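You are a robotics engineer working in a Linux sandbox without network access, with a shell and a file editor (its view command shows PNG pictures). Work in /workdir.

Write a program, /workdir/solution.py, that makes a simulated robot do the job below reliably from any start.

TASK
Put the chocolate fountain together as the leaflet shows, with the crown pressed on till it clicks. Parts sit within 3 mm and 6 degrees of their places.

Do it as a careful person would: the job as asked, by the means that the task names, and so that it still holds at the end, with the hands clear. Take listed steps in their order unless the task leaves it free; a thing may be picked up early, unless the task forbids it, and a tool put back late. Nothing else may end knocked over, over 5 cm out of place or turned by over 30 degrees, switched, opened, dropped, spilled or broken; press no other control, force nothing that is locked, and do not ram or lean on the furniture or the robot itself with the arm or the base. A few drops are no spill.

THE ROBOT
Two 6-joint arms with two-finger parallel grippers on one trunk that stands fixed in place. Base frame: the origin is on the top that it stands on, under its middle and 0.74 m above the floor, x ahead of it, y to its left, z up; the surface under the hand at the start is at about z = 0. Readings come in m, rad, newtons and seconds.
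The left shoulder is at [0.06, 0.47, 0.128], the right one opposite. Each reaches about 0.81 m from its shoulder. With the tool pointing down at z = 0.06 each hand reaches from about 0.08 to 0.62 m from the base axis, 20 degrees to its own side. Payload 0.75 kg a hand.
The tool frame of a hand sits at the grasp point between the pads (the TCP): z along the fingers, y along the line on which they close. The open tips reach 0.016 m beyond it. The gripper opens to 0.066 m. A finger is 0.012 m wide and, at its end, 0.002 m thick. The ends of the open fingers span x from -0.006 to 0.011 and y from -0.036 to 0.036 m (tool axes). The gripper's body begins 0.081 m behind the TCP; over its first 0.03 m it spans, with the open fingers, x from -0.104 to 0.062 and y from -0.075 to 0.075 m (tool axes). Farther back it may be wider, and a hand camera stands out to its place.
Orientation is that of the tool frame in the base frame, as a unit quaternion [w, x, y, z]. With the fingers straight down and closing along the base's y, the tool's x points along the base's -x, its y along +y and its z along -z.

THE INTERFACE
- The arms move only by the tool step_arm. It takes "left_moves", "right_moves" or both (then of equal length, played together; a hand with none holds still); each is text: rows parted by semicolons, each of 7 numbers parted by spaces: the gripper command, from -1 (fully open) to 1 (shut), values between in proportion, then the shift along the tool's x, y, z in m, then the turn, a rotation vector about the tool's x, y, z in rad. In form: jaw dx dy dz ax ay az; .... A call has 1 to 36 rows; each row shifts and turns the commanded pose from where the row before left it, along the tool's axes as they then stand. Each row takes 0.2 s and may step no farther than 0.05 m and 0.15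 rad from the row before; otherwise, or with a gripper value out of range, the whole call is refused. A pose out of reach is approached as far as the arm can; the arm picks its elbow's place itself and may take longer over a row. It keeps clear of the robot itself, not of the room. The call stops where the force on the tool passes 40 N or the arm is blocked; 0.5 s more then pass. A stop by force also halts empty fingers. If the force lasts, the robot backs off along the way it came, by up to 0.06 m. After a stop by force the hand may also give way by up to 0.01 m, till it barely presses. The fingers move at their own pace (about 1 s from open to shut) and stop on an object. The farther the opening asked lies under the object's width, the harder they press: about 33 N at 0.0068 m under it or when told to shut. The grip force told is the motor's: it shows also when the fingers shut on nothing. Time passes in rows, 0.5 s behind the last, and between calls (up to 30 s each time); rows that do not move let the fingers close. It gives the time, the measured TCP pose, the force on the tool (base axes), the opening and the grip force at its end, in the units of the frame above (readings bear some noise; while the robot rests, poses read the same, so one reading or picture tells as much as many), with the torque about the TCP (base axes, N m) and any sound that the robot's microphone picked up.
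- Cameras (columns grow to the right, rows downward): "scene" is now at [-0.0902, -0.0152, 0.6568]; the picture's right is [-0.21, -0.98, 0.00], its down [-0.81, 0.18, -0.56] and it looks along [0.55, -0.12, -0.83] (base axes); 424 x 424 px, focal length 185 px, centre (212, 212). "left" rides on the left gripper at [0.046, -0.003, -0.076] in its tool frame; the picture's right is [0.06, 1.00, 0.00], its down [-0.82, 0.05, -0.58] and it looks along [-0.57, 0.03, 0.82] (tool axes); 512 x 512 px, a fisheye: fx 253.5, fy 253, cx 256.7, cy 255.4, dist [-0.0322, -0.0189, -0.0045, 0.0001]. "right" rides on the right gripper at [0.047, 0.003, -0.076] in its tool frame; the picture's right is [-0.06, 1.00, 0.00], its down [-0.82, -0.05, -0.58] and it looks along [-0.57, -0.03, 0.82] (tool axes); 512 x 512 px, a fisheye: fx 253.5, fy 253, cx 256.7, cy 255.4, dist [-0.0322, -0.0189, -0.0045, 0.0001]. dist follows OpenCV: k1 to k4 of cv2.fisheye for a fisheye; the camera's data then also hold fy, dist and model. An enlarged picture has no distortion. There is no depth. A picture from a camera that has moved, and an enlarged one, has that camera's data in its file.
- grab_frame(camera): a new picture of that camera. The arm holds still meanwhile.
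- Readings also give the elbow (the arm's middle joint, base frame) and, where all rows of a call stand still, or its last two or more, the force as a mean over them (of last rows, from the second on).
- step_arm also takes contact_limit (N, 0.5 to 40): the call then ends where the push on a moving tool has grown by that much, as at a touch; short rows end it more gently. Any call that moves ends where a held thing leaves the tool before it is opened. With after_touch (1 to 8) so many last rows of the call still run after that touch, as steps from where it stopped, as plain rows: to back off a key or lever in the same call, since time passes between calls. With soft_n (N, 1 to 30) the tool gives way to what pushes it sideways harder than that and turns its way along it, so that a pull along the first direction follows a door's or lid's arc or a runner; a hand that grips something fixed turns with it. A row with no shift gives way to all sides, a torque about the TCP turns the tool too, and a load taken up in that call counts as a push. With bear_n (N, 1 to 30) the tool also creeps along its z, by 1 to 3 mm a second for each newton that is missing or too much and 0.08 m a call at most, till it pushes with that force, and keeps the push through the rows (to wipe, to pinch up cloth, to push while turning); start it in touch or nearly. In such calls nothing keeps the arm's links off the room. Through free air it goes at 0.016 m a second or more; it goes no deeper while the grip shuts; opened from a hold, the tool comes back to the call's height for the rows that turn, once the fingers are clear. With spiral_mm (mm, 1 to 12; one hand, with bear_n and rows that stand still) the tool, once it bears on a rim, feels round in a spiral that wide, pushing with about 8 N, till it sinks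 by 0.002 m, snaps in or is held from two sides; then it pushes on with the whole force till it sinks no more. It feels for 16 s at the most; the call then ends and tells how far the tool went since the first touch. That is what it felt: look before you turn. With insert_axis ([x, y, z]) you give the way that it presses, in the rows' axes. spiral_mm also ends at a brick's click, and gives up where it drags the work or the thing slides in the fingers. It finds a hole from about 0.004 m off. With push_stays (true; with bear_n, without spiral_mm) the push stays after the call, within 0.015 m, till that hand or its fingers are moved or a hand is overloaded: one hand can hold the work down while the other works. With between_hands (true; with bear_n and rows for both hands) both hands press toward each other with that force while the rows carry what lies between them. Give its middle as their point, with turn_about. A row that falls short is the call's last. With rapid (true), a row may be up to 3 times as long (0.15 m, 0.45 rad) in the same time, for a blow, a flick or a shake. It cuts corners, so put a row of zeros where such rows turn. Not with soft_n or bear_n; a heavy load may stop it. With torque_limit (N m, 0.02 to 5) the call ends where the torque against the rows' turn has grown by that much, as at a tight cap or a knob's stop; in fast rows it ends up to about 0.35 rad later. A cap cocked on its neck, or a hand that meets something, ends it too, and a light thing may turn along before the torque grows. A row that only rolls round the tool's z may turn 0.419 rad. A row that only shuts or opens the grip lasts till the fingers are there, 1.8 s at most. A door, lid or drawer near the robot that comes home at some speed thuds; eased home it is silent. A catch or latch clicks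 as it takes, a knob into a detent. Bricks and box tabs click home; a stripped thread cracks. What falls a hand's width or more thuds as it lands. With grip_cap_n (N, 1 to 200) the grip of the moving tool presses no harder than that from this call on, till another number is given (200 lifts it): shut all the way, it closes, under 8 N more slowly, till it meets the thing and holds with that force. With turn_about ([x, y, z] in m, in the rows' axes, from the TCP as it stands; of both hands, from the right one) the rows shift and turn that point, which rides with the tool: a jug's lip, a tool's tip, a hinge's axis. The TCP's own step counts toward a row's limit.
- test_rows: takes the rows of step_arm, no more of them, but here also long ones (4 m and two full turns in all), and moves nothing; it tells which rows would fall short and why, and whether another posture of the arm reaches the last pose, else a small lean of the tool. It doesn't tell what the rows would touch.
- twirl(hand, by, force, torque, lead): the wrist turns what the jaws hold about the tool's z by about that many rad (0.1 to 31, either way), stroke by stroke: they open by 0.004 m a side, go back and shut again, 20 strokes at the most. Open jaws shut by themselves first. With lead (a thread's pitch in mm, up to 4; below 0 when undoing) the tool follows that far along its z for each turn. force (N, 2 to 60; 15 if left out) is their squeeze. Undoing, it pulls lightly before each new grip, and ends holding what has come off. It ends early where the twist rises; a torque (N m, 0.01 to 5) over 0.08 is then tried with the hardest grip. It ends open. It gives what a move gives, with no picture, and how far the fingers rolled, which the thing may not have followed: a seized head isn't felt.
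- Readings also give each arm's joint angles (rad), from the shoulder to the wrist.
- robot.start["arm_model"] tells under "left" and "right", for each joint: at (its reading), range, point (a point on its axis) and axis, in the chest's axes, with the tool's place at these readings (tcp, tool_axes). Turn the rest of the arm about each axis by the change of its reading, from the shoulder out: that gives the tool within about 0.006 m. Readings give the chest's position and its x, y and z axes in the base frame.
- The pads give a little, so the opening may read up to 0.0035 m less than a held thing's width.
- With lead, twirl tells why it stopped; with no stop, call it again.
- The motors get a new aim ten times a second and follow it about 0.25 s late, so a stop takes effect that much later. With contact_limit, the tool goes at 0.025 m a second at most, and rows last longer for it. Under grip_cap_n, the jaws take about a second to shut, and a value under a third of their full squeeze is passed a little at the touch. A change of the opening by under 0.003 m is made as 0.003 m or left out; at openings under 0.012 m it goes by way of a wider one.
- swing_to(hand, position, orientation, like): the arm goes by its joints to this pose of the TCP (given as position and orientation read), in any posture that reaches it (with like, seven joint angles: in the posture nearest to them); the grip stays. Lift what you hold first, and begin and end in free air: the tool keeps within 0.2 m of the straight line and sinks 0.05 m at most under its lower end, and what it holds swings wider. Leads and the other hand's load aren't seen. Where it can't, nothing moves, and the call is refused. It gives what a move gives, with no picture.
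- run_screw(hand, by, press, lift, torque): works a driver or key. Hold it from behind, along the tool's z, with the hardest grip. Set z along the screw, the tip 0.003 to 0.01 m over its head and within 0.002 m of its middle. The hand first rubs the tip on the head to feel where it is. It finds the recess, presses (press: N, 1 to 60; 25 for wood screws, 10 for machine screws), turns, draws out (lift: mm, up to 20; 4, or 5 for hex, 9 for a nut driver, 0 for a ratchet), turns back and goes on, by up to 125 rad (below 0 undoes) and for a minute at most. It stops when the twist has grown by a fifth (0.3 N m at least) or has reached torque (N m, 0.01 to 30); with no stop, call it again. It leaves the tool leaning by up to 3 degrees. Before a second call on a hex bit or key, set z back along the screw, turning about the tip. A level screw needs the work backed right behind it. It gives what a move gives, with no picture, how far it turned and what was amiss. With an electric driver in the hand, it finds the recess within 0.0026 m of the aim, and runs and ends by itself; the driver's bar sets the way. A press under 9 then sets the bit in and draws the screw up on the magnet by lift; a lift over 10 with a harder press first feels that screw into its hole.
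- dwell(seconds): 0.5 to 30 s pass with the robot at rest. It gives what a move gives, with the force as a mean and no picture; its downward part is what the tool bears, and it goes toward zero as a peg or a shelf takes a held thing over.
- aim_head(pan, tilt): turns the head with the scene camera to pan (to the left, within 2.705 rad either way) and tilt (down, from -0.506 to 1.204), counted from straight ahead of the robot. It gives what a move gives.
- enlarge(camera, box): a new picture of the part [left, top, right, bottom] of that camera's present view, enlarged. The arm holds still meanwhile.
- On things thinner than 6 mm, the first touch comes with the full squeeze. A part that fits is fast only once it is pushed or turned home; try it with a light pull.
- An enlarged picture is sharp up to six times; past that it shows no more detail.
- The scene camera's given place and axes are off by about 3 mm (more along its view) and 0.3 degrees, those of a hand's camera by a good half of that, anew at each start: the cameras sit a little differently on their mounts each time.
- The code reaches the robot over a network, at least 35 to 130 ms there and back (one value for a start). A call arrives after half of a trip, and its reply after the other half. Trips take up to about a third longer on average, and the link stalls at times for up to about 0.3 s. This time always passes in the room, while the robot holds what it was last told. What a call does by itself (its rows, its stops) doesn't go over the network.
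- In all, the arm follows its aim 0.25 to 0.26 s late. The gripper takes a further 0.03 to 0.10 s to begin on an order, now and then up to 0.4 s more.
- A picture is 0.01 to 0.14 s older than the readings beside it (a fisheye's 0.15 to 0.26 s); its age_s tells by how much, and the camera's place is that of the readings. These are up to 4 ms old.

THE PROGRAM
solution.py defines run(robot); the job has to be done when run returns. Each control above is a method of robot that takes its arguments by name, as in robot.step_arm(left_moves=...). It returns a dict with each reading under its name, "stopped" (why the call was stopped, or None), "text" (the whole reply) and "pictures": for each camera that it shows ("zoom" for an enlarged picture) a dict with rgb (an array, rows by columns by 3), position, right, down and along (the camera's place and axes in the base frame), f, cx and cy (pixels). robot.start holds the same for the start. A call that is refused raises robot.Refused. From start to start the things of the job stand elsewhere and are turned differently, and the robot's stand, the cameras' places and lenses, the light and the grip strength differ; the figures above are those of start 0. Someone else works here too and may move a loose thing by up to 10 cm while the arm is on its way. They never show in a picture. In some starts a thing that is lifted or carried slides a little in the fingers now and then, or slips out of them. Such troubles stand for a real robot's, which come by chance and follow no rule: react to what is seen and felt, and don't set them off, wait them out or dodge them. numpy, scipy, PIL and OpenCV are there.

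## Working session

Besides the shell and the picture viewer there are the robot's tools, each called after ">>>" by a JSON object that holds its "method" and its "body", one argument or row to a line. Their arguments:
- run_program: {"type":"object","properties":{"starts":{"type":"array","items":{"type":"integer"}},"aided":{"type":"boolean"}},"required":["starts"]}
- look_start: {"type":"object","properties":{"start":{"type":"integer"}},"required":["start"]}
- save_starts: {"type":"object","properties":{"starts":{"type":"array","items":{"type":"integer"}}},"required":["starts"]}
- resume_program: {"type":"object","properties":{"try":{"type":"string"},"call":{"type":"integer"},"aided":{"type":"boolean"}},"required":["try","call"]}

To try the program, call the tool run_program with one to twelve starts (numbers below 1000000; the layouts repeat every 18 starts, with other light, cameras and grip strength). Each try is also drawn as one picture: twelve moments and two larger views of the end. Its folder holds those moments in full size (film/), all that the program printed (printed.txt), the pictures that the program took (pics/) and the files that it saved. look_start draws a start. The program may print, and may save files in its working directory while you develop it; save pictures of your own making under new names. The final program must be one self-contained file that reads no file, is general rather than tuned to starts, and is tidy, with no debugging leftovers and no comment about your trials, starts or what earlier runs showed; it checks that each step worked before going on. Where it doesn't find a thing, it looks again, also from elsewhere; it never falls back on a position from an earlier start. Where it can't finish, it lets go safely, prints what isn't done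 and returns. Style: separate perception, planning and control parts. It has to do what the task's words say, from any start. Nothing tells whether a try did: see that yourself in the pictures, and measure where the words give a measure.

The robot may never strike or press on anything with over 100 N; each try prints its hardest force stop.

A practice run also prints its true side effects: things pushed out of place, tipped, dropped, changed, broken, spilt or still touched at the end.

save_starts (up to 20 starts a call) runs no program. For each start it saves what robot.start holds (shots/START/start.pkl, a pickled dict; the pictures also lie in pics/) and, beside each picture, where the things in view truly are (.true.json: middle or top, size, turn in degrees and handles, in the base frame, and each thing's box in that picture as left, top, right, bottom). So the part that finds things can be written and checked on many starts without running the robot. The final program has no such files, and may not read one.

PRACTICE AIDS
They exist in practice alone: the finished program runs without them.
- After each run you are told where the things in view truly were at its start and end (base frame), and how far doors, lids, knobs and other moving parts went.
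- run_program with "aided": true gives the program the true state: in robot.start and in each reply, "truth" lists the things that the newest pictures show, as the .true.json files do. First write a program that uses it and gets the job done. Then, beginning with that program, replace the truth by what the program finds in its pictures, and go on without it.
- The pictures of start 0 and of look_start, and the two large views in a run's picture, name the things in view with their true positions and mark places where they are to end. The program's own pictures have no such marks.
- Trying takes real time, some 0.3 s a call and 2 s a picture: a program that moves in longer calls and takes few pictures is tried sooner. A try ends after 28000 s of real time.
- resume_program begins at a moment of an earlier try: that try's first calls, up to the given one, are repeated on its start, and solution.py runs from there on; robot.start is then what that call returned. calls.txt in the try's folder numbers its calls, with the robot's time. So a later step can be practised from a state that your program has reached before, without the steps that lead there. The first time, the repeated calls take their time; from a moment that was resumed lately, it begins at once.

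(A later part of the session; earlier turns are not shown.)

```bash
cd /workdir; cat src/j_plan.py src/i_servo.py
```

```text
# ======================================================================================
# Planning: the leaflet's steps, grasps, viewpoints and routes
# ======================================================================================

@dataclasses.dataclass
class Seat:
    """A place for a part, `rise` above the foot of the thing `on`, or on the table; lengths in mm.

    The part is lowered from `clear` above it through the `gates`: the heights at which it could
    catch, each with the room that it has there. Its bore begins `mouth` above its foot. Seated, it
    can shift by about `play`, and lean by `rock` degrees."""
    on: str
    rise: float
    clear: float
    gates: tuple = ()
    mouth: float = 0.0
    play: float = 0.35
    rock: float = 0.4
    spot: tuple = (0, 0)


@dataclasses.dataclass
class Step:
    """One step of the leaflet. `holds` gives, for each way to hold the part, the height of the
    fingertips on it and its width there (mm); `tilts` the tool's tilts (degrees), best first."""
    part: str
    holds: tuple
    tilts: tuple
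    seat: Seat
    clicks: bool = False


STEPS = (
    Step("basin", ((5, 37.3),), (25, 15, 32), Seat("base", 74, 50, ((13, 1.3),), play=0.2, rock=0.1)),
    Step("auger", ((132, 12),), (40, 30, 50, 20, 60), Seat("base", 87, 42, ((16, 0.5),), rock=0.6)),
    Step("tower", ((90, 40.8), (54, 46.8)), (50, 57, 63, 43),
         Seat("basin", 2.7, 205, ((178, 3), (113, 1.2), (12, 1)), play=1, rock=0.25)),
    Step("large tier", ((25, 53),), (45, 52, 38, 58), Seat("tower", 30, 172, ((72, 1.5), (36, 0.6)), 20)),
    Step("middle tier", ((25, 47),), (45, 38, 52, 58), Seat("tower", 66, 136, ((80, 1.5), (36, 0.6)), 20)),
    Step("small tier", ((25, 41),), (45, 38, 52, 58), Seat("tower", 102, 100, ((44, 0.6),), 20)),
    Step("crown", ((8, 54),), (35, 45, 25, 55), Seat("tower", 158.4, 45, ((7.6, 0.5),), play=0.15), clicks=True),
    Step("guide", ((19, 17.8),), (35, 45, 25, 55), Seat("crown", 3, 45, ((17, 1), (8, 0.6)), play=0.2)),
)
SEATS = {step.part: step.seat for step in STEPS}
PEG = Seat("block", 14, 35, ((15, 0.5),))


@dataclasses.dataclass
class Grasp:
    """How a hand holds a part: raised by `tilt` from its axis, towards `bearing` in its frame."""
    hand: str
    tips: float
    width: float
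    tilt: float
    bearing: float = 0.0

    @property
    def tool(self):
        """The tool's pose in the part's frame."""
        c, s = np.cos(self.tilt), np.sin(self.tilt)
        at = np.array([-max(16 * s - 5.5 * c - 3, 0), 0, self.tips + 16 * c + 5.5 * s]) * MM
        return pose(about_z(self.bearing) @ at, tool_axes(self.bearing, self.tilt))

    @property
    def opening(self):
        return min((self.width + 22) * MM, WIDE_OPEN)


class Stance(Grasp):
    """Fingertips that stand on a part, `width` apart."""

    @property
    def opening(self):
        return self.width * MM


def backed(T, distance):
    """A tool pose drawn back along the fingers."""
    return T @ pose((0, 0, -distance))


class Planner:
    """Chooses poses and routes that keep the arms clear of everything known."""

    WALL = 0.76
    ROOM, ROOM_TO_SELF = 0.025, 0.027
    APPROACH, LIFT = 0.08, 0.04
    BEARINGS = np.arange(36) * 10 * DEG

    def __init__(self, world):
        self.world = world

    def obstacles(self, hand, but=(), other_arm=True):
        world, other = self.world, other_hand(hand)
        things = [apply(world.pose(name), CLOUDS[name]) for name in world.things
                  if name not in but and name != world.load(hand)]
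        hulls = world.fixtures([other]) + (world.arm(other) if other_arm else [])
        return np.vstack(things + [apply(T, hull.cloud) for hull, T in hulls])

    def clearance(self, hand, q, points, gap=None, load=None, delicate=False):
        """The least distance of an arm, and of a load (name, pose in the tool), from the points, the
        wall, the table and its own stand; larger distances than 0.06 m are not told apart. In a
        delicate move the fingertips may come close to the table."""
        *pieces, upper_arm, forearm = self.world.arm(hand, q, gap)
        if load:
            pieces.append((ENVELOPES[load[0]], self.world.tool(hand, q) @ load[1]))
        least = 0.06
        for hull, T in pieces:
            x, _, z = apply(T, hull.corners).T
            least = min(least, self.WALL - x.max(), z.min() * (4 if delicate and hull in FINGERS.values() else 1))
        own = np.vstack([apply(T, hull.cloud) for hull, T in self.world.fixtures([hand])[1:] + [upper_arm]])
        for group, cloud, extra in ((pieces + [upper_arm, forearm], points, 0), (pieces, own, self.ROOM_TO_SELF)):
            for hull, T in group:
                off = cloud - apply(T, hull.middle)
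                near = np.einsum("ij,ij->i", off, off) < (hull.reach + least + extra) ** 2
                if near.any():
                    least = min(least, hull.distance(apply(inv(T), cloud[near])).min() - extra)
        return least

    def strain(self, hand, q):
        """How awkward a posture is; infinite near the limits of the joints and of the reach."""
        if self.world.kinematics[hand].slack(q) < 5 * DEG or q[4] < 13 * DEG or q[2] < 30 * DEG:
            return np.inf
        elbow, roll, pitch, spin = q[2:] / DEG
        return ((roll / 90) ** 2 + (spin / 150) ** 2 + (max(32 - pitch, 0) / 16) ** 2
                + (max(55 - elbow, 0) / 25) ** 2)

    def cost(self, hand, poses, points, gap, least):
        """The cost of taking the hand through these poses."""
        postures = [self.world.solve(hand, T) for T in poses]
        strain = max(self.strain(hand, q) for q in postures)
        if strain == np.inf:
            return strain
        room = min(self.clearance(hand, q, points, gap, delicate=True) for q in postures)
        return np.inf if room < least else strain + (max(0.02 - room, 0) / 0.01) ** 2

    @staticmethod
    def blocks(pieces, eye, target):
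        """Whether any of the pieces, fingers aside, is in the way of a view."""
        around = target + 0.02 * np.vstack([np.eye(3), -np.eye(3)])
        return any(hull.hides(apply(inv(T), eye), apply(inv(T), around)).any()
                   for hull, T in pieces if hull not in FINGERS.values())

    def seated(self, seat, height=0.0, yaw=0.0):
        """The pose of an upright part so far (m) above a seat. The lean of the thing under it is
        followed only a little way, so as not to push that over."""
        T = self.world.pose(seat.on)
        tilt = swing(UP, T[:3, 2])
        axis = rot(unit(tilt) * min(np.linalg.norm(tilt), 0.7 * DEG))[:, 2]
        mouth = T[:3, 3] + np.r_[seat.spot, 0] + axis * ((seat.rise + seat.mouth) * MM + height)
        return pose(mouth - UP * seat.mouth * MM, about_z(heading(T) + yaw))

    def lookout(self, part, grasp):
        """The tool's pose from which a grasp begins: back from the part, and above its top."""
        T = backed(self.world.pose(part) @ grasp.tool, self.APPROACH)
        top = apply(self.world.pose(part), ENVELOPES[part].corners)[:, 2].max()
        return shifted(T, UP * max(top + 0.03 - T[2, 3], 0))

    def fetch_cost(self, part, grasp, points):
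        T = self.world.pose(part) @ grasp.tool
        poses = [T, backed(T, 0.035), backed(T, self.APPROACH), shifted(T, self.LIFT * UP), self.lookout(part, grasp)]
        return self.cost(grasp.hand, poses, points, grasp.opening, 0.004)

    def fit_cost(self, hand, seat, tool, width, yaw, points):
        """The cost of seating a part at that yaw, the tool having the pose `tool` in its frame."""
        poses = [self.seated(seat, share * seat.clear * MM, yaw) @ tool for share in (0, 0.3, 1)]
        poses += [backed(poses[0], back) for back in (0.03, self.APPROACH)]
        cost = self.cost(hand, poses, points, width + 0.008, 0.002)
        if cost < np.inf:
            pieces = self.world.arm(hand, self.world.solve(hand, poses[1]))
            cost += 0.7 * self.blocks(pieces, self.world.pose("scene")[:3, 3], self.seated(seat, 0.03)[:3, 3])
        return cost

    def likeness(self, part, grasp, failed):
        """The cost of trying a hand and a tool pose that are like some that have failed."""
        T = self.world.pose(part) @ grasp.tool
        return sum(0.5 + 3 * (np.linalg.norm(twist_between(T, B)[3:]) < 25 * DEG)
                   for hand, B in failed if hand == grasp.hand)

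    def grasp(self, step, failed, threaded):
        """The best way to take the step's part, unlike the hands and tool poses that have `failed`.
        If no hand can both fetch and fit it, one that can fetch it will do, to bring it nearer."""
        world, best, count = self.world, (np.inf, None), len(self.BEARINGS)
        turns = np.arange(0, count, count // 4 if step.part == "auger" else 1)
        for hand, (k, hold), (n, tilt) in itertools.product(HANDS, enumerate(step.holds), enumerate(step.tilts)):
            points = self.obstacles(hand, [step.part], other_arm=False)
            grasps = [Grasp(hand, *hold, tilt * DEG, bearing) for bearing in self.BEARINGS]
            fetches = [0.6 * self.fetch_cost(step.part, grasp, points) + 0.3 * n + k for grasp in grasps]
            if min(fetches) >= best[0]:
                continue
            fits = np.array([self.fit_cost(hand, step.seat, grasps[0].tool, hold[1] * MM, yaw, points)
                             for yaw in self.BEARINGS])
            for i, (grasp, cost) in enumerate(zip(grasps, fetches)):
                if threaded:
                    cost += self.fit_cost(hand, step.seat, grasp.tool, hold[1] * MM,
                                          heading(world.pose(step.part, step.seat.on)), points)
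                else:
                    cost += min(fits[(i + turns) % count].min(), 30)
                best = min(best, (cost + self.likeness(step.part, grasp, failed), grasp), key=lambda item: item[0])
        return best[1]

    def stance(self, part, failed):
        """The best way to stand the fingertips on the floor of the crown's cup, either side of its hole."""
        best = (np.inf, None)
        for hand, (n, tilt) in itertools.product(HANDS, enumerate((15, 10, 20, 25, 32))):
            points = self.obstacles(hand, self.world.pile(part), other_arm=False)
            for stance in (Stance(hand, 11, 29, tilt * DEG, bearing) for bearing in self.BEARINGS):
                cost = self.fetch_cost(part, stance, points) + 0.3 * n ** 2 + self.likeness(part, stance, failed)
                best = min(best, (cost, stance), key=lambda item: item[0])
        return best[1]

    def yaw(self, hand, seat):
        """The best yaw at which the hand can seat what it holds, or None."""
        part, points = self.world.load(hand), self.obstacles(hand, other_arm=False)
        tool, yaws = self.world.pose(hand + " tool", part), self.BEARINGS[::9 if part == "auger" else 1]
        costs = [self.fit_cost(hand, seat, tool, self.world.gaps[hand], yaw, points) for yaw in yaws]
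        return yaws[np.argmin(costs)] if min(costs) < np.inf else None

    def spare_seat(self, hand):
        """A free place for what the hand holds, near the middle where both arms reach, or None."""
        part, points = self.world.load(hand), self.obstacles(hand, other_arm=False)
        if part == "auger" and "block" in self.world.things and self.yaw(hand, PEG) is not None:
            return PEG
        spots = itertools.product(np.arange(0.12, 0.56, 0.04), np.arange(-0.6, 0.61, 0.04))
        for spot in sorted(spots, key=lambda spot: np.hypot(spot[0] - 0.32, spot[1])):
            seat = Seat(None, 0, 45, spot=spot)
            if ENVELOPES[part].distance(points - (*spot, 0)).min() > 0.05 and self.yaw(hand, seat) is not None:
                return seat
        return None

    def viewpoint(self, hand, target, avoid=(), across=None):
        """A posture in which the hand's camera sees a point, clear of the pieces `avoid`: from close
        by and across the bearing `across` if that is given, else from high above."""
        world, points = self.world, self.obstacles(hand)
        points = np.vstack([points] + [apply(T, hull.cloud) for hull, T in avoid])
        straight, scene, options = world.kinematics[hand].bearing(target), world.pose("scene")[:3, 3], []
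        for turn, rise, far in itertools.product(range(-75, 76, 15), (18, 28, 40, 55), (0.19, 0.23, 0.28, 0.35)):
            bearing = straight + turn * DEG
            eye = target - far * about_z(bearing) @ about_y(rise * DEG)[:, 0]
            T = pose(eye, tool_axes(bearing, (62 - rise) * DEG)) @ pose(-world.mounts[hand][:3, 3])
            q, width = world.solve(hand, T), far / 0.15 + rise / 30
            cost = -width if across is None else width + 1.5 * np.cos(bearing - across) ** 2
            options.append((cost + 0.3 * self.strain(hand, q), q, eye))
        for cost, q, eye in sorted(options, key=lambda item: item[0]):
            if (cost < np.inf and self.clearance(hand, q, points, WIDE_OPEN) > 0.035
                    and not self.blocks(avoid, eye, target) and not self.blocks(world.arm(hand, q), scene, target)):
                return q
        return None

    def rest(self, hand, waist=None, tilt=25 * DEG, height=0.32):
        """The folded posture of an arm, turned outwards unless `waist` is given."""
        kinematics = self.world.kinematics[hand]
        waist = 0.35 * np.sign(kinematics.shoulder[1]) if waist is None else waist
        at = kinematics.shoulder * (1, 1, 0) + about_z(waist) @ (0.14 + 0.2 * np.sin(tilt), 0, height)
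        return kinematics.solve(pose(at, tool_axes(waist, tilt)))

    def detours(self, hand, q):
        """Raised, drawn-in and folded postures near a posture."""
        world, T, inwards = self.world, self.world.tool(hand, q), about_z(q[0]) @ (-1, 0, 0)
        poses = [shifted(T, up * UP + back * inwards)
                 for up, back in ((0.05, 0), (0.12, 0), (0.2, 0), (0.05, 0.1), (0.12, 0.1), (0.22, 0.1))]
        poses += [backed(T, 0.06), shifted(T, 0.1 * UP - 0.06 * inwards)]
        aside = wrap(np.arctan2(-T[0, 1], T[1, 1]) - world.kinematics[hand].bearing(T[:3, 3]))
        if abs(aside) > 45 * DEG:
            poses += [shifted(turned(T, -share * aside * UP, T[:3, 3]), up * UP)
                      for share, up in ((0.3, 0.12), (0.3, 0.2), (0.6, 0.2), (0.6, 0.28))]
        tilt = min(np.arccos(-T[2, 2]), 60 * DEG)
        postures = [world.solve(hand, B) for B in poses] + [self.rest(hand, q[0], tilt, h) for h in (0.32, 0.44)]
        return [posture for posture in postures if self.strain(hand, posture) < np.inf]

    def route(self, hand, goal):
        """Postures that lead from the present one to `goal` on the shortest clear way, or None."""
        world, start = self.world, self.world.joints(hand)
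        name, points = world.load(hand), self.obstacles(hand)
        load = name and (name, world.pose(name, hand + " tool"))
        nodes = [start, goal] + self.detours(hand, start) + self.detours(hand, goal)
        ends = [(q, self.clearance(hand, q, points, load=load)) for q in (start, goal)]
        weights = np.array([2, 2, 1.5, 0.4, 0.6, 0.3])

        def clear(a, b, room):
            for q in np.linspace(a, b, int(np.linalg.norm((a - b) * weights) / 0.09) + 3)[1:-1]:
                needed = min([room] + [have - 0.003 + 0.04 * np.linalg.norm((q - end) * weights)
                                       for end, have in ends])
                if self.clearance(hand, q, points, load=load) < needed:
                    return False
                if load and lean(world.tool(hand, q) @ load[1]) > lean(world.pose(name)) + 35 * DEG:
                    return False
            return True

        for room in (self.ROOM, 0.4 * self.ROOM):
            queue, reached = [(0.0, [0])], set()
            while queue:
                length, path = heapq.heappop(queue)
                if path[-1] in reached or (len(path) > 1 and not clear(nodes[path[-2]], nodes[path[-1]], room)):
                    continue
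                if path[-1] == 1:
                    return [nodes[k] for k in path[1:]]
                reached.add(path[-1])
                for k in set(range(len(nodes))) - reached:
                    stretch = np.linalg.norm((nodes[k] - nodes[path[-1]]) * weights) + 0.1
                    heapq.heappush(queue, (length + stretch, path + [k]))
        return None


# ======================================================================================
# Control: the link to the robot, and an arm with its soft, sticking joints
# ======================================================================================

class Link:
    """Passes calls to the robot and their readings to the world."""

    def __init__(self, robot, world):
        self.robot, self.world, self.reply = robot, world, robot.start
        self.clicks = 0

    def call(self, control, **arguments):
        try:
            self.reply = getattr(self.robot, control)(**arguments)
        except self.robot.Refused as refusal:
            raise Setback(f"{control} was refused: {refusal}") from refusal
        self.world.read(self.reply)
        self.clicks += any(word in str(self.reply.get("heard")) for word in ("click", "snap"))
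        return self.reply


class Arm:
    """Moves one arm. A joint sags under the links' weight and rests anywhere within a dead band
    round that; an offset and the sizes of both are learnt as it moves, and added to the commands."""

    GIVE = np.array([0, -0.8, -1.0, -4.0, -4.0, 0]) * DEG
    BAND = np.array([0.28, 0.24, 0.25, 0.17, 0.17, 0.2]) * DEG
    JITTER = np.array([0.06, 0.1, 0.14, 0.1, 0.12, 0.1]) * DEG
    DRIFT = np.array([0.04, 0.12, 0.12, 0.12, 0.12, 0.08]) * DEG
    STIFFNESS = np.array([110.0, 200.0, 300.0, 50.0, 70.0, 25.0])
    SUBSETS = [np.array(s) for s in itertools.product((False, True), repeat=6)]

    def __init__(self, link, hand):
        self.link, self.world, self.hand = link, link.world, hand
        self.kinematics = self.world.kinematics[hand]
        self.command, self.adrift = read_pose(link.reply, hand), True
        self.jaw = -1.0
        self.gains = np.tile([0.0, 1.0, 1.0], (6, 1))
        self.doubt = np.array([np.diag([2 * drift, 0.2, 0.25]) ** 2 for drift in self.DRIFT])

    @property
    def q(self):
        return self.world.joints(self.hand)

    def effects(self, q, ways):
        sag = self.GIVE * self.kinematics.weight(q)
        return np.c_[np.ones(6), sag, ways * (self.BAND + 0.4 * np.abs(sag))]

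    def aim(self, q, ways=0):
        """The commanded pose that brings the joints to q when they turn these ways."""
        return self.kinematics.tool(q + (self.effects(q, ways) * self.gains).sum(1))

    def play(self, commands):
        """Commands these tool poses, one a row. If the robot cuts them short, it also changes its
        command, which rows only add to: the arm is then adrift."""
        commands = self.within_row_limits(commands)
        for first in range(0, len(commands), 36):
            rows = []
            for T in commands[first:first + 36]:
                rows.append(" ".join(f"{v:.6f}" for v in (self.jaw, *twist_between(self.command, T))))
                self.command = T
            reply = self.link.call("step_arm", **{self.hand + "_moves": ";".join(rows)})
            if reply["stopped"] or "out of reach" in reply["text"]:
                self.command, self.adrift = read_pose(reply, self.hand), True
                if "left the tool" in (reply["stopped"] or ""):
                    self.world.forget(self.world.load(self.hand))
                raise Setback(f"the {self.hand} arm stopped short: {reply['stopped'] or 'out of reach'}")

    def within_row_limits(self, commands):
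        result, before = [], self.command
        for T in commands:
            twist = twist_between(before, T)
            count = int(max(np.linalg.norm(twist[:3]) / 0.049, np.linalg.norm(twist[3:]) / 0.148)) + 1
            result += [nudge(before, twist * k / count) for k in range(1, count)] + [T]
            before = T
        return result

    def anchor(self):
        """Gives an arm that is adrift a command that is known outright, where it stands."""
        if self.adrift:
            T = self.aim(self.q)
            x, y, z, w = Rotation.from_matrix(T[:3, :3]).as_quat().tolist()
            with contextlib.suppress(Setback):
                self.link.call("swing_to", hand=self.hand, position=T[:3, 3].tolist(), orientation=[w, x, y, z],
                               like=list(self.world.angles[self.hand]))
                self.command, self.adrift = T, False

    def relax(self):
        """Ends any push, leaving the arm where it is."""
        self.play([self.aim(self.q)])

    def push(self, q, force, point):
        """Bears with that force on a point (base frame) that the tool touches at the joint readings q."""
        bent = q + self.kinematics.jacobian(q, point)[:3].T @ force / self.STIFFNESS
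        twist = twist_between(self.command, self.aim(bent))
        self.play([nudge(self.command, twist * share) for share in (0.25, 0.5, 0.75, 1, 1, 1)])

    def pace(self, corners, stride):
        """Joint readings for rows along a polyline of them, easing in and out of each piece."""
        rows = []
        for a, b in zip(corners, corners[1:]):
            poses = [self.kinematics.tool(q) for q in np.linspace(a, b, 9)]
            moves = np.array([twist_between(A, B) for A, B in zip(poses, poses[1:])])
            size = max(8 * np.linalg.norm(moves[:, :3], axis=1).max() / stride,
                       8 * np.linalg.norm(moves[:, 3:], axis=1).max() / 0.11, np.abs(b - a).max() / 0.15)
            count = int(np.ceil(size * 1.25 + 1e-6))
            t = np.arange(1, count + 1) / count
            rows += [a + s * (b - a) for s in t - 0.25 * np.sin(2 * np.pi * t) / (2 * np.pi)]
        return np.array(rows)

    def follow(self, waypoints, stride=0.035, touching=False):
        """Goes through the joint readings. Joints that move are pulled through their dead bands."""
        start, goal = self.q, waypoints[-1]
        rows = self.pace([start] + list(waypoints), stride)
        ways = np.sign(np.diff(np.vstack([start, rows]), axis=0).round(7))
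        commands = [self.aim(q, way) for q, way in zip(rows, ways)]
        self.play(commands + [commands[-1]] * 3 + [self.aim(goal)])
        self.doubt[:, 0, 0] += self.DRIFT ** 2 * min(np.linalg.norm(goal - start) / 0.5 + 0.03, 1.5)
        if not touching:
            self.learn(goal, start, ways[-1])

    def learn(self, goal, start, ways):
        effects = self.effects(goal, ways)
        for j in np.flatnonzero(ways):
            miss, h = goal[j] - self.q[j], effects[j]
            if ways[j] * (self.q[j] - start[j]) < 0.03 * DEG:
                miss += ways[j] * self.JITTER[j]
            gain = self.doubt[j] @ h / (h @ self.doubt[j] @ h + self.JITTER[j] ** 2)
            self.gains[j] += gain * np.clip(miss, -0.6 * DEG, 0.6 * DEG)
            self.doubt[j] -= np.outer(gain, h @ self.doubt[j])
        self.gains = np.clip(self.gains, (-0.9 * DEG, 0.3, 0.4), (0.9 * DEG, 2.0, 2.0))

    def error(self, goal, point, q=None):
        """How far a point of the tool, and the tool's axes, are from where the pose `goal` has them."""
        T = self.world.tool(self.hand, q)
        return np.r_[apply(goal, point) - apply(T, point), rotvec(goal[:3, :3] @ T[:3, :3].T)]

    def thrifty(self, goal, point, tolerance):
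        """Joint readings that bring the tool to `goal`. Each joint that moves adds some jitter, so
        those that are not needed stay put."""
        def jacobian(q):
            T, bare = self.world.tool(self.hand, q), self.kinematics.tool(q)
            return self.kinematics.jacobian(q, bare[:3, 3] + T[:3, :3] @ point) / tolerance[:, None]

        A, miss = jacobian(self.q), self.error(goal, point) / tolerance

        def cost(used):
            rest = miss - A[:, used] @ np.linalg.lstsq(A[:, used], miss, rcond=None)[0]
            return rest @ rest + 0.5 * ((A[:, used] * self.JITTER[used]) ** 2).sum()

        used, q = min(self.SUBSETS[1:], key=cost), self.q.copy()
        for _ in range(3):
            q[used] += np.linalg.lstsq(jacobian(q)[:, used], self.error(goal, point, q) / tolerance,
                                       rcond=None)[0]
        return q

    def step(self, goal, tolerance=margins(1, 1.5, 1, 3), point=np.zeros(3), stride=0.01, touching=False):
        """One straight move of the tool to the pose `goal`, aimed with that point of the tool."""
        T = self.world.tool(self.hand)
        twist = twist_between(T, goal)
        count = int(np.linalg.norm(twist[:3]) / 0.03) + 1
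        waypoints = [self.world.solve(self.hand, nudge(T, twist * k / count)) for k in range(1, count + 1)]
        if any(self.kinematics.slack(q) < 0 or np.abs(q - self.q).max() > 1 for q in waypoints):
            raise Setback(f"a pose is beyond the {self.hand} arm")
        self.follow(waypoints if count > 1 else [self.thrifty(goal, point, tolerance)], stride, touching)

    def settle(self, goal, tolerance, point=np.zeros(3), tries=4):
        """Steps towards `goal` until the readings agree with it."""
        for _ in range(tries):
            if within(self.error(goal, point), tolerance):
                break
            self.step(goal, tolerance, point)

    def set_jaw(self, gap):
        """Opens or shuts the fingers to a gap; at zero they squeeze with all their force."""
        jaw = float(np.clip(1 - 2 * gap / WIDE_OPEN, -1, 1))
        if jaw != self.jaw:
            self.jaw = jaw
            self.play([self.command])
            self.doubt[:, 0, 0] += self.DRIFT ** 2
```

```bash
cd /workdir; cat src/g_belief.py src/d_match.py; cat dev/trace.py
```

```text
# ======================================================================================
# Perception: what is believed about where everything is
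# ======================================================================================

class Frame:
    """A pose in a parent frame; its error is a twist along its own axes."""

    def __init__(self, parent, T):
        self.parent, self.T = parent, T

    def sensitivity(self):
        return np.eye(6)

    def correct(self, error):
        self.T = nudge(self.T, error)


class Linkage:
    """The tool's pose by the joints' readings; its error lies in the readings' offsets."""

    def __init__(self, parent, kinematics, q):
        self.parent, self.kinematics, self.q, self.offsets = parent, kinematics, q, np.zeros(6)

    @property
    def T(self):
        return self.kinematics.tool(self.q + self.offsets)

    def sensitivity(self):
        J, back = self.kinematics.jacobian(self.q + self.offsets), self.T[:3, :3].T
        return np.r_[back @ J[:3], back @ J[3:]]

    def correct(self, error):
        self.offsets = self.offsets + error


class Belief:
    """A tree of frames and the joint covariance of their errors (a Kalman filter).
    The name None stands for the table."""

    def __init__(self):
        self.frames, self.slots, self.P = {}, {}, np.zeros((0, 0))

    def put(self, name, frame, spread):
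        """Sets a frame anew, forgetting all that was known of it."""
        if name not in self.slots:
            self.slots[name] = slice(len(self.P), len(self.P) + 6)
            self.P = np.pad(self.P, (0, 6))
        slot = self.slots[name]
        self.frames[name] = frame
        self.P[slot, :] = self.P[:, slot] = 0
        self.P[slot, slot] = spread

    def loosen(self, name, spread):
        self.P[self.slots[name], self.slots[name]] += spread

    def fade(self, name, kept, spread, rest=pose()):
        """Lets a frame stray back towards the pose `rest`, round which it has the covariance `spread`."""
        frame, slot = self.frames[name], self.slots[name]
        frame.T = nudge(rest, kept * twist_between(rest, frame.T))
        self.P[slot, :] *= kept
        self.P[:, slot] *= kept
        self.loosen(name, (1 - kept ** 2) * spread)

    def pose(self, name, within=None):
        if within is not None:
            return inv(self.pose(within)) @ self.pose(name)
        if name is None:
            return pose()
        return self.pose(self.frames[name].parent) @ self.frames[name].T

    def sensitivity(self, name, within=None):
        """The twist of a pose, along its own axes, per error of each frame."""
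        if within is not None:
            return self.sensitivity(name) - adjoint(self.pose(within, name)) @ self.sensitivity(within)
        if name is None:
            return np.zeros((6, len(self.P)))
        frame = self.frames[name]
        J = adjoint(inv(frame.T)) @ self.sensitivity(frame.parent)
        J[:, self.slots[name]] += frame.sensitivity()
        return J

    def spread(self, name, within=None):
        J = self.sensitivity(name, within)
        return J @ self.P @ J.T

    def attach(self, name, parent):
        """From now on the frame moves with another parent."""
        change = np.eye(len(self.P))
        change[self.slots[name]] = self.sensitivity(name, parent)
        self.frames[name] = Frame(parent, self.pose(name, parent))
        self.P = change @ self.P @ change.T

    def turn(self, name, turn):
        """Renames a frame's axes, as for a round thing that is found to be turned otherwise."""
        change = np.eye(len(self.P))
        change[self.slots[name], self.slots[name]] = adjoint(inv(turn))
        self.frames[name].T = self.frames[name].T @ turn
        self.P = change @ self.P @ change.T

    def absorb(self, name, within, M, information, pull=np.zeros(6)):
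        """Takes in a measurement of one frame within another, given as normal equations at M."""
        total = np.zeros(len(self.P))
        for _ in range(3):
            J = self.sensitivity(name, within)
            gain = self.P @ J.T @ np.linalg.inv(np.eye(6) + information @ J @ self.P @ J.T)
            miss = twist_between(self.pose(name, within), M) + J @ total
            step = gain @ (information @ miss + pull) - total
            total += step
            for key, frame in self.frames.items():
                frame.correct(step[self.slots[key]])
        self.P = self.P - gain @ information @ J @ self.P
        self.P = (self.P + self.P.T) / 2


class World:
    """The robot and the things round it, as far as they are known."""

    FLEX = scatter(2.0, 0.35)

    def __init__(self, start):
        self.belief = Belief()
        self.kinematics = {hand: Kinematics(hand, start) for hand in HANDS}
        self.lenses = {camera: Picture(data) for camera, data in start["pictures"].items()}
        self.things, self.gaps, self.angles, self.mounts = [], {}, {}, {}
        self.belief.put("head", Frame(None, self.lenses["scene"].stated), np.zeros((6, 6)))
        self.belief.put("scene", Frame("head", pose()), scatter([3, 3, 4.5], 0.3))
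        for hand, kinematics in self.kinematics.items():
            T = read_pose(start, hand)
            self.mounts[hand] = inv(T) @ self.lenses[hand].stated
            self.belief.put(hand + " stand", Frame(None, pose()), scatter(4.5, 0.5))
            self.belief.put(hand + " joints", Linkage(hand + " stand", kinematics, kinematics.solve(T)),
                            np.diag((np.array([1, 1, 1, 2.7, 2.7, 2.7]) * DEG) ** 2))
            self.belief.put(hand + " tool", Frame(hand + " joints", pose()), self.FLEX)
            self.belief.put(hand, Frame(hand + " tool", self.mounts[hand]), scatter(2.0, 0.2))
        self.read(start)

    def read(self, reply):
        for hand in HANDS:
            if hand + "_position" in reply:
                self.gaps[hand], self.angles[hand] = reply[hand + "_finger_gap"], reply[hand + "_joint angles"]
                self.read_tool(hand, read_pose(reply, hand))

    def read_tool(self, hand, T):
        linkage = self.belief.frames[hand + " joints"]
        q = linkage.kinematics.solve(T)
        if q is not None:
            moved = max(np.linalg.norm(wrap(q - linkage.q)) - 0.003, 0)
            self.belief.fade(hand + " tool", np.exp(-moved / 2), self.FLEX)
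            linkage.q = q

    def joints(self, hand):
        return self.belief.frames[hand + " joints"].q

    def tool(self, hand, q=None):
        """The tool's true pose, now or at the joint readings q."""
        frames = self.belief.frames
        q = (self.joints(hand) if q is None else q) + frames[hand + " joints"].offsets
        return frames[hand + " stand"].T @ self.kinematics[hand].tool(q) @ frames[hand + " tool"].T

    def solve(self, hand, T):
        """The joint readings at which the tool truly has the pose T, or None."""
        frames = self.belief.frames
        q = self.kinematics[hand].solve(inv(frames[hand + " stand"].T) @ T @ inv(frames[hand + " tool"].T))
        return None if q is None else q - frames[hand + " joints"].offsets

    def pose(self, name, within=None):
        return self.belief.pose(name, within)

    def place(self, name, T, parent=None):
        """Takes a thing to be about at T in the frame `parent`."""
        upright = T[2, 2] > 0.99
        self.belief.put(name, Frame(parent, T), scatter(0.3, [0.15, 0.15, 0]) * (1 if upright else 25))
        self.loosen(name, 2)
        if name not in self.things:
            self.things.append(name)

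    def forget(self, name):
        if name in self.things:
            self.belief.attach(name, None)
            self.things.remove(name)

    def leeway(self, name):
        """The covariance of a little shift of a thing: on the table, on another or between the pads."""
        frame, middle = self.belief.frames[name], SHAPES[name].middle
        if frame.parent is None:
            axes, spread = pose(middle, frame.T[:3, :3].T), scatter([2.2, 2.2, 0], [0, 0, 2.2])
        elif frame.parent in SHAPES:
            axes, spread = pose(middle), scatter([0.3, 0.3, 0.6], 0.7)
        else:
            axes, spread = inv(frame.T) @ pose((0, 0, 0.01)), scatter([1, 0.25, 1], [0.5, 2, 0.5])
        A = adjoint(axes)
        A[5] *= not isinstance(SHAPES[name], Lathe)
        return A @ spread @ A.T

    def loosen(self, name, size):
        """Allows for a shift of a thing by so many times its leeway."""
        self.belief.loosen(name, size ** 2 * self.leeway(name))

    def parent(self, name):
        return self.belief.frames[name].parent

    def root(self, name):
        """The lowest thing of the pile that this one is in."""
        return self.root(self.parent(name)) if self.parent(name) in SHAPES else name

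    def pile(self, name):
        """The things that rest on one another with this one."""
        return [other for other in self.things if name in self.things and self.root(other) == self.root(name)]

    def load(self, hand):
        """The name of what the hand holds, or None."""
        return next((name for name in self.things if self.parent(name) == hand + " tool"), None)

    def arm(self, hand, q=None, gap=None):
        """The convex pieces of an arm's moving links, each with its pose."""
        q = self.joints(hand) if q is None else q
        links = zip((UPPER_ARM, FOREARM), self.kinematics[hand].links(q))
        return gripper(self.tool(hand, q), self.gaps[hand] if gap is None else gap) + list(links)

    def fixtures(self, hands=HANDS):
        return [(MAST, pose())] + [(hull, pose(self.kinematics[hand].shoulder))
                                   for hand in hands for hull in PEDESTAL]

    def hidden(self, camera, *names):
        """A test for points of these things, given in the camera's frame: is something else before them?"""
        C = self.pose(camera)
        hulls = self.fixtures() + [piece for hand in HANDS for piece in self.arm(hand)
                                   if not (piece[0] is HAND_CAMERA and hand == camera)]
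        hulls = [(hull, inv(T) @ C) for hull, T in hulls]
        shapes = [(SHAPES[other], self.pose(camera, other)) for other in self.things if other not in names]

        def test(points):
            lifted, result = points - 1.5 * MM * unit(points), np.zeros(len(points), bool)
            for hull, B in hulls:
                result |= hull.hides(B[:3, 3], apply(B, lifted), margin=1.5 * MM)
            for shape, B in shapes:
                result |= shape.hides(B[:3, 3], apply(B, lifted))
            return result
        return test


def read_pose(reply, hand):
    w, x, y, z = reply[hand + "_orientation"]
    return pose(reply[hand + "_position"], Rotation.from_quat([x, y, z, w]).as_matrix())


# ======================================================================================
# Perception: fitting a shape to the edges of a picture
# ======================================================================================

class Outline:
    """The edge points that a shape shows in a picture when it has the pose `M` there."""

    def __init__(self, picture, shape, M, hidden=None, gap=5.0, most=700, border=4):
        self.picture, self.M = picture, M
        middle = apply(M, shape.middle)
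        reach = np.linalg.norm(middle) if picture.dist is not None else max(middle[2], 0.05)
        self.scale = picture.focal[0] / max(reach, 0.05)
        self.grain = max(1.0, 0.15 * MM * self.scale)
        points, tangents, curves = shape.edges(inv(M)[:3, 3], max(gap / self.scale, 0.4 * MM))
        seen = apply(M, points)
        keep = picture.inside(picture.project(seen), border) & (seen[:, 2] > 0.01)
        self.whole = int(keep.sum())
        if hidden is not None and keep.any():
            keep[keep] = ~hidden(seen[keep])
        keep = np.flatnonzero(keep)
        self.share = len(keep) / max(self.whole, 1)
        self.gap = gap * max(len(keep) / most, 1)
        if len(keep) > most:
            keep = keep[np.linspace(0, len(keep) - 1, most).astype(int)]
        self.points, self.tangents, self.curves = points[keep], tangents[keep], curves[keep]
        self.move(M)
        self.crowded = self.find_crowded()

    def __len__(self):
        return len(self.points)

    def move(self, M):
        self.M = M
        seen = apply(M, self.points)
        self.pixels = self.picture.project(seen)
        slopes = self.picture.slopes(seen) @ M[:3, :3]
        run = np.einsum("nij,nj->ni", slopes, self.tangents)
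        self.normals = unit(np.c_[run[:, 1], -run[:, 0]])
        self.flow = np.concatenate([slopes, np.cross(self.points[:, None], slopes)], -1)
        self.across = np.einsum("ni,nij->nj", self.normals, self.flow)
        self.fineness = np.linalg.norm(self.across[:, :3], axis=1)

    def find_crowded(self):
        """Points with another edge so close beside them that the two blur into one."""
        d = self.pixels[None] - self.pixels[:, None]
        across = np.abs(np.einsum("ijk,ik->ij", d, self.normals))
        beside = (across < 3.5) & (across > 0.3) & ((d ** 2).sum(-1) < 12 + (0.6 * self.gap) ** 2)
        alike = np.abs(self.normals @ self.normals.T) > 0.85
        return (beside & alike & (self.curves[None] != self.curves[:, None])).any(1)

    def scores(self, twists, reach):
        """How well the outline meets edges under each of many changes of pose."""
        result = []
        for part in np.array_split(twists, 1 + len(twists) // 1500):
            R = self.M[:3, :3] @ Rotation.from_rotvec(part[:, 3:]).as_matrix()
            seen = self.points @ R.transpose(0, 2, 1) + apply(self.M, part[:, :3])[:, None]
            result.append(self.picture.score(self.picture.project(seen), self.normals, reach).mean(1))
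        return np.concatenate(result)

    def snap(self, width):
        """Distance across each point to the likeliest edge, and how much that edge counts."""
        half = np.ceil(2.5 * width + 1)
        offsets = np.arange(-half, half + 0.25, 0.5)
        across, along = self.picture.slope_across(self.pixels, self.normals, offsets)
        left, middle, right = across[:, :-2], across[:, 1:-1], across[:, 2:]
        crest = (middle > left) & (middle >= right) & (middle > 1.6 * along[:, 1:-1])
        at = offsets[1:-1] + 0.25 * (left - right) / np.minimum(left - 2 * middle + right, -1e-6) * crest
        strength = crest * np.clip((middle - 1.5) / (middle + 2), 0, 1)
        worth = strength * np.exp(-0.5 * (at / width) ** 2)
        best = (np.arange(len(at)), worth.argmax(1))
        return at[best], worth[best]

    def evidence(self, width):
        """Normal equations of the edges' distances. Errors along one curve are not independent,
        so a curve's weight levels off with its length."""
        off, worth = self.snap(width * self.grain)
        per_curve = np.bincount(self.curves, worth)[self.curves] * self.gap
        weight = worth * self.gap / (20 + per_curve / 10)
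        weight /= 0.5 ** 2 + (0.1 * MM * self.fineness) ** 2 + 1.5 ** 2 * self.crowded
        return self.across.T @ (self.across * weight[:, None]), self.across.T @ (weight * off)


class Match:
    """The outcome of a fit: the pose in the camera's frame, what the edges alone say about it
    (`information`, `pull`) and the share of the outline that lies on edges (`support`)."""

    def __init__(self, outline, twist, width):
        self.M, self.twist, self.outline = outline.M, twist, outline
        self.information, self.pull = outline.evidence(width)
        self.support = float(np.mean(outline.snap(outline.grain)[1]))
        self.length = len(outline) * outline.gap


def refine(picture, shape, M0, prior, twist, hidden, widths):
    """Robust Gauss-Newton fit of the outline to the nearest edges."""
    for width in widths:
        outline = Outline(picture, shape, nudge(M0, twist), hidden)
        if len(outline) < 12:
            return None
        for _ in range(3):
            information, pull = outline.evidence(width)
            outline.move(nudge(outline.M, np.linalg.solve(information + prior, pull - prior @ twist)))
            twist = twist_between(M0, outline.M)
    return Match(outline, twist, width)


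def search(outline, spread, keep=4):
    """Coarse-to-fine search, within the prior `spread`, for the poses that meet most edges."""
    root = np.linalg.cholesky(spread)
    _, sizes, axes = np.linalg.svd(outline.flow.reshape(-1, 6) @ root, full_matrices=False)
    sizes = sizes / np.sqrt(len(outline))
    to_twist = axes @ root.T
    reach = 2.0
    while reach < 16 and (reach < sizes[2] / 1.5 or sizes[0] * sizes[1] > 90 * reach ** 2):
        reach *= 2

    def rate(z):
        return outline.scores(z @ to_twist, reach) - 0.004 * (z ** 2).sum(1)

    def leaders(z, value, count):
        chosen = []
        for i in np.argsort(-value)[:40 * count]:
            if all(np.linalg.norm((z[i] - z[k]) * sizes) > 1.5 * reach for k in chosen):
                chosen.append(i)
                if len(chosen) == count:
                    break
        return z[chosen], value[chosen]

    grid = [np.arange(-int(3.5 * s / reach), int(3.5 * s / reach) + 1) * reach / s for s in sizes[:2]]
    z = np.array([(a, b, 0, 0, 0, 0) for a in grid[0] for b in grid[1] if a * a + b * b < 12.5], float)
    z, value = leaders(z, rate(z), 12)
    random = np.random.default_rng(0)
    while True:
        value = rate(z)
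        for stride in (1.2, 0.8, 0.5):
            steps = random.normal(size=(len(z), 60, 6)) * np.minimum(stride * reach / sizes, 0.8)
            trials = z[:, None] + steps
            rated = rate(trials.reshape(-1, 6)).reshape(len(z), -1)
            better = rated.max(1) > value
            z[better] = trials[np.arange(len(z)), rated.argmax(1)][better]
            value = np.maximum(value, rated.max(1))
        z, value = leaders(z, value, max(keep, len(z) * 2 // 3))
        if reach <= 2:
            return z[:keep] @ to_twist
        reach /= 2


def match(picture, shape, M, spread, hidden=None):
    """Finds the shape near the pose M, whose covariance is `spread`."""
    spread = spread + np.diag([1e-10] * 3 + [1e-8] * 3)
    outline = Outline(picture, shape, M, hidden, most=220, border=-20)
    if len(outline) < 12:
        return None
    prior = np.linalg.inv(spread)
    fits = [refine(picture, shape, M, prior, twist, hidden, (2.0, 1.2))
            for twist in search(outline, spread)]
    fits = [f for f in fits if f is not None]
    if not fits:
        return None
    longest = max(f.length for f in fits)
    best = max(fits, key=lambda f: f.support * np.sqrt(f.length / longest)
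               - 0.004 * f.twist @ prior @ f.twist)
    best = refine(picture, shape, M, prior, best.twist, hidden, (1.0, 0.8))
    if best is not None:
        best.surprise = float(np.sqrt(best.twist @ prior @ best.twist))
    return best


# ---- development only ----
import pickle, json, os, traceback, time as _time
RESUME=None
class Trace:
    lines=[]; calls=0; log=[]; pic=None; t0=_time.time(); truth={}; fits=[]; jolted=False; job=None; nfit=None
    @classmethod
    def say(c,*a):
        c.lines.append(f'[{c.calls}] '+' '.join(str(x) for x in a))
    @classmethod
    def flush(c):
        c.save_pic();open('trace.txt','w').write('\n'.join(c.lines)+'\n'); pickle.dump(c.log,open('log.pkl','wb'));pickle.dump(c.fits,open('fits.pkl','wb'))
    @classmethod
    def save_pic(c):
        if c.pic is not None: cv2.imwrite('o_%04d_%s.jpg'%(c.pic[0],c.pic[1]),c.pic[3][...,::-1],[1,75]);c.pic=None
np.set_printoptions(precision=2,suppress=True,linewidth=200)
def _wrap(cls,name):
    def deco(f):
        old=getattr(cls,name);setattr(cls,name,lambda self,*a,**k:f(old,self,*a,**k))
    return deco
def _u(e): return np.r_[e[:3]/MM,e[3:]/DEG]
_TN={'base':'fountain base','guide':'auger guide','block':'drying peg'}
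_old_init=Setback.__init__
def _init(self,*a): Trace.say('SETBACK',*a);_old_init(self,*a)
Setback.__init__=_init
@_wrap(Link,'call')
def _(old,self,control,**kw):
    r=old(self,control,**kw);Trace.calls+=1
    Trace.log.append(dict(n=Trace.calls,call=control,kw=kw,reply={k:v for k,v in r.items() if k!='pictures'},cams={c:{k:v for k,v in p.items() if k!='rgb'} for c,p in r['pictures'].items()}))
    for t in r.get('truth',[]):
        o=Trace.truth.get(t['name']);n={v:k for k,v in _TN.items()}.get(t['name'],t['name']);w=self.world
        if o and np.linalg.norm(np.subtract(o['centre'],t['centre']))>0.004 and not (n in w.things and w.parent(n) in ('left tool','right tool')): Trace.say('TRUTH',n,o['centre'],'->',t['centre'],'tilt',t.get('tilt'))
        Trace.truth[t['name']]=t
    for l in r['text'].split('\n'):
        if any(w in l.lower() for w in ('click','thud','sound','crack','heard')): Trace.say('SOUND',l)
    if Trace.calls%100==0: Trace.flush()
    return r
@_wrap(Eyes,'measure')
def _(old,self,*a):
    Trace.nfit=0
    try: return old(self,*a)
    finally: Trace.nfit=None
@_wrap(Eyes,'fit')
def _(old,self,picture,camera,name):
    M0=self.world.pose(name,camera);f=old(self,picture,camera,name)
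    if Trace.nfit is not None: Trace.jolted=Trace.nfit>0;Trace.nfit+=1
    if picture.size[0]<600 and picture.size[1]<600:
        k=640/picture.size[0]
        if Trace.pic is None or Trace.pic[2] is not picture:
            Trace.save_pic()
            Trace.pic=(Trace.calls,camera,picture,cv2.resize((255*(picture.rgb/255.)**.7).astype(np.uint8),None,fx=k,fy=k,interpolation=cv2.INTER_CUBIC))
            cv2.putText(Trace.pic[3],'%d %s'%(Trace.calls,camera),(5,20),0,.7,(255,255,0),2)
        o=f.outline if f else Outline(picture,SHAPES[name],M0,self.world.hidden(camera,name))
        if len(o) and (not Trace.jolted or f and f.support>.45):
            for u,w in zip(o.pixels,o.snap(o.grain)[1]): cv2.circle(Trace.pic[3],tuple(np.rint(((u+.5)*k-.5)*8).astype(int)),9,(((0,255,0) if not Trace.jolted else (255,255,0)) if w>.2 else (255,0,0)) if f else (0,128,255),-1,cv2.LINE_AA,3)
        if f: Trace.fits.append(dict(n=Trace.calls,camera=camera,name=name,M=f.M,support=f.support,jolt=Trace.jolted,held=self.world.parent(name),others={n:self.world.pose(n,camera) for n in self.world.things},tools={h:(self.world.pose(h+' tool',camera),self.world.gaps[h]) for h in HANDS}))
    Trace.say('      fit',camera,name,'LEAP' if Trace.jolted else '','none' if not f else 'sup %.2f len %.0f share %.2f surprise %.1f scale %.1f'%(f.support,f.length,f.outline.share,f.surprise,f.outline.scale/1e3),'' if not f else _u(f.twist))
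    Trace.jolted=False
    return f
@_wrap(Arm,'follow')
def _(old,self,w,*a,**k):
    q0=self.q;r=old(self,w,*a,**k);T=self.kinematics.tool(w[-1]);A=self.kinematics.tool(self.q)
    Trace.say('    move',self.hand,len(w),'dq',(w[-1]-q0)/DEG,'miss',(self.q-w[-1])/DEG,(A[:3,3]-T[:3,3])/MM,'F',self.link.reply.get(self.hand+'_ft_force'));return r
@_wrap(Arm,'push')
def _(old,self,q,force,point):
    try: return old(self,q,force,point)
    finally:
        T=self.kinematics.tool(q);A=self.kinematics.tool(self.q);r=self.link.reply
        Trace.say('  PUSH',force[2],'dq',(self.q-q)/DEG,'d',(apply(A@inv(T),point)-point)/MM,'F',r.get(self.hand+'_mean force') or r.get(self.hand+'_ft_force'),'T',r.get(self.hand+'_torque'),'gap',self.world.gaps[self.hand])
@_wrap(Arm,'set_jaw')
def _(old,self,g):
    old(self,g);Trace.say('    jaw',self.hand,g,self.world.gaps[self.hand],self.link.reply.get(self.hand+'_grip_force'))
def _off(self): return _u(-self.arm.error(self.goal(0),self.mouth()))
@_wrap(Handling,'observe')
def _(old,self):
    r=old(self);S=self.world.belief.spread(self.part,self.seat.on)
    Trace.say('  OBS',self.part,r,'off',_off(self),'sd',_u(np.sqrt(S.diagonal()))[:5],'on lean %.1f'%(lean(self.world.pose(self.seat.on))/DEG));return r
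@_wrap(Handling,'move')
def _(old,self,h,*a,**k):
    old(self,h,*a,**k);Trace.say('   stroke %.1f'%(h/MM),_off(self))
@_wrap(Handling,'feel_through')
def _(old,self,c,a):
    r=old(self,c,a);Trace.say('  GATE',self.part,'%.1f'%(c/MM),r);return r
@_wrap(Handling,'check_hold')
def _(old,self,*a):
    r=old(self,*a);G=self.world.pose(self.part,self.tool);N=inv(self.grasp.tool);p=UP*(self.grasp.tips+8)*MM
    Trace.say('    hold',(apply(G,p)-apply(N,p))/MM,swing(N[:3,2],G[:3,2])/DEG,'gap',self.world.gaps[self.hand]);return r
for _n in ('fetch','lift','carry','watch','insert','let_go','abandon','set_aside','sink'):
    def _mk(n):
        @_wrap(Handling,n)
        def _(old,self,*a):
            g=self.grasp;Trace.say('==',n,self.part,'%s tips %g tilt %.0f bearing %.0f'%(g.hand,g.tips,g.tilt/DEG,g.bearing/DEG) if n=='fetch' else '','t %.0f'%(_time.time()-Trace.t0))
            try: return old(self,*a)
            finally:
                if n=='let_go':
                    T=self.world.pose(self.part,self.seat.on);t=Trace.truth.get(_TN.get(self.part,self.part),{})
                    Trace.say('RESULT',self.part,(T[:3,3]-UP*self.seat.rise*MM)/MM,'lean %.1f'%(lean(T)/DEG),t.get('foot_top_z'),t.get('centre'),t.get('tilt'))
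    _mk(_n)
@_wrap(Pressing,'run')
def _(old,self):
    g=self.grasp;Trace.say('== press',self.part,'%s tilt %.0f bearing %.0f'%(g.hand,g.tilt/DEG,g.bearing/DEG),'t %.0f'%(_time.time()-Trace.t0))
    try: return old(self)
    finally:
        T=self.world.pose(self.part,'tower');t=Trace.truth.get(self.part,{})
        Trace.say('RESULT pressed',T[:3,3]/MM,'lean %.1f'%(lean(T)/DEG),t.get('foot_top_z'),t.get('centre'),t.get('tilt'))
@_wrap(Workshop,'inspect')
def _(old,self,part):
    r=old(self,part);Trace.say('== inspect',part,r,np.array(self.offset(part))/(MM,MM,DEG));return r
@_wrap(Workshop,'search')
def _(old,self,camera,name,region,*a):
    t=_time.process_time();r=old(self,camera,name,region,*a);T=self.world.pose(name) if r else None
    Trace.say('SEARCH' if not a else '  search',camera,name,region.ravel(),r,'' if not r else '%s lean %.0f on %s'%(T[:3,3]/MM,lean(T)/DEG,self.world.parent(name)),'cpu %.0f'%(_time.process_time()-t));return r
@_wrap(Eyes,'find_turn')
def _(old,self,camera,name,*a):
    h=heading(self.world.pose(name));old(self,camera,name,*a);Trace.say('  turn',camera,name,'%.1f -> %.1f'%(h/DEG,heading(self.world.pose(name))/DEG),Trace.truth.get(_TN.get(name,name),{}).get('yaw'))
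@_wrap(Job,'attempt')
def _(old,self,step):
    Trace.job=self;pickle.dump(_dump(self),open('state_%04d.pkl'%Trace.calls,'wb'));return old(self,step)
def _dump(job):
    s=job.shop;b=s.belief;w=s.world
    return dict(calls=Trace.calls,P=b.P,slots=b.slots,frames={k:(f.parent,f.T,getattr(f,'q',None),getattr(f,'offsets',None)) for k,f in b.frames.items()},world={k:getattr(w,k) for k in ('things','gaps','angles','mounts')},
        lenses={k:(l.size,l.stated,l.focal,l.centre,l.dist) for k,l in w.lenses.items()},kin={h:vars(k) for h,k in w.kinematics.items()},shop={k:getattr(s,k) for k in ('stack','lost','handled')},clicks=s.link.clicks,
        arms={h:{k:getattr(a,k) for k in ('command','adrift','jaw','gains','doubt')} for h,a in s.arms.items()},job=dict(attempts=job.attempts,failed=job.failed))
def _load(robot,d):
    class R: pass
    fake=R();fake.start=pickle.load(open('/workdir/shots/0/start.pkl','rb'));job=Job(fake);s=job.shop;s.link.robot=robot;s.link.reply=getattr(robot,'start',None);b=s.belief;w=s.world
    for h,v in d['kin'].items(): vars(w.kinematics[h]).update(v)
    b.P,b.slots=d['P'],d['slots']
    for k,(p,T,q,o) in d['frames'].items():
        if q is None: b.frames[k]=Frame(p,T)
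        else: b.frames[k].q,b.frames[k].offsets=q,o
    vars(w).update(d['world']);vars(s).update(d['shop']);vars(job).update(d['job']);s.link.clicks=d['clicks']
    for k,v in d['lenses'].items(): l=w.lenses[k];l.size,l.stated,l.focal,l.centre,l.dist=v
    for h,v in d['arms'].items(): vars(s.arms[h]).update(v)
    Trace.calls=d['calls'];Trace.job=job;s.survey=lambda:None;return job
def _main(robot):
    if RESUME:
        job=_load(robot,pickle.load(open(RESUME,'rb')));job.attempts={k:0 for k in job.attempts};job.run()
    else: Job(robot).run()
def run(robot):
    try: _main(robot)
    except Exception: Trace.say('EXC',traceback.format_exc()[-900:])
    finally:
        Trace.say('END t %.0f cpu %.0f'%(_time.time()-Trace.t0,_time.process_time()));Trace.flush()
        print('\n'.join((l[:110] if 'EXC' not in l else l[-300:]) for l in Trace.lines if any(k in l for k in('EXC','END','SOUND','SETBACK')))[-700:])
```

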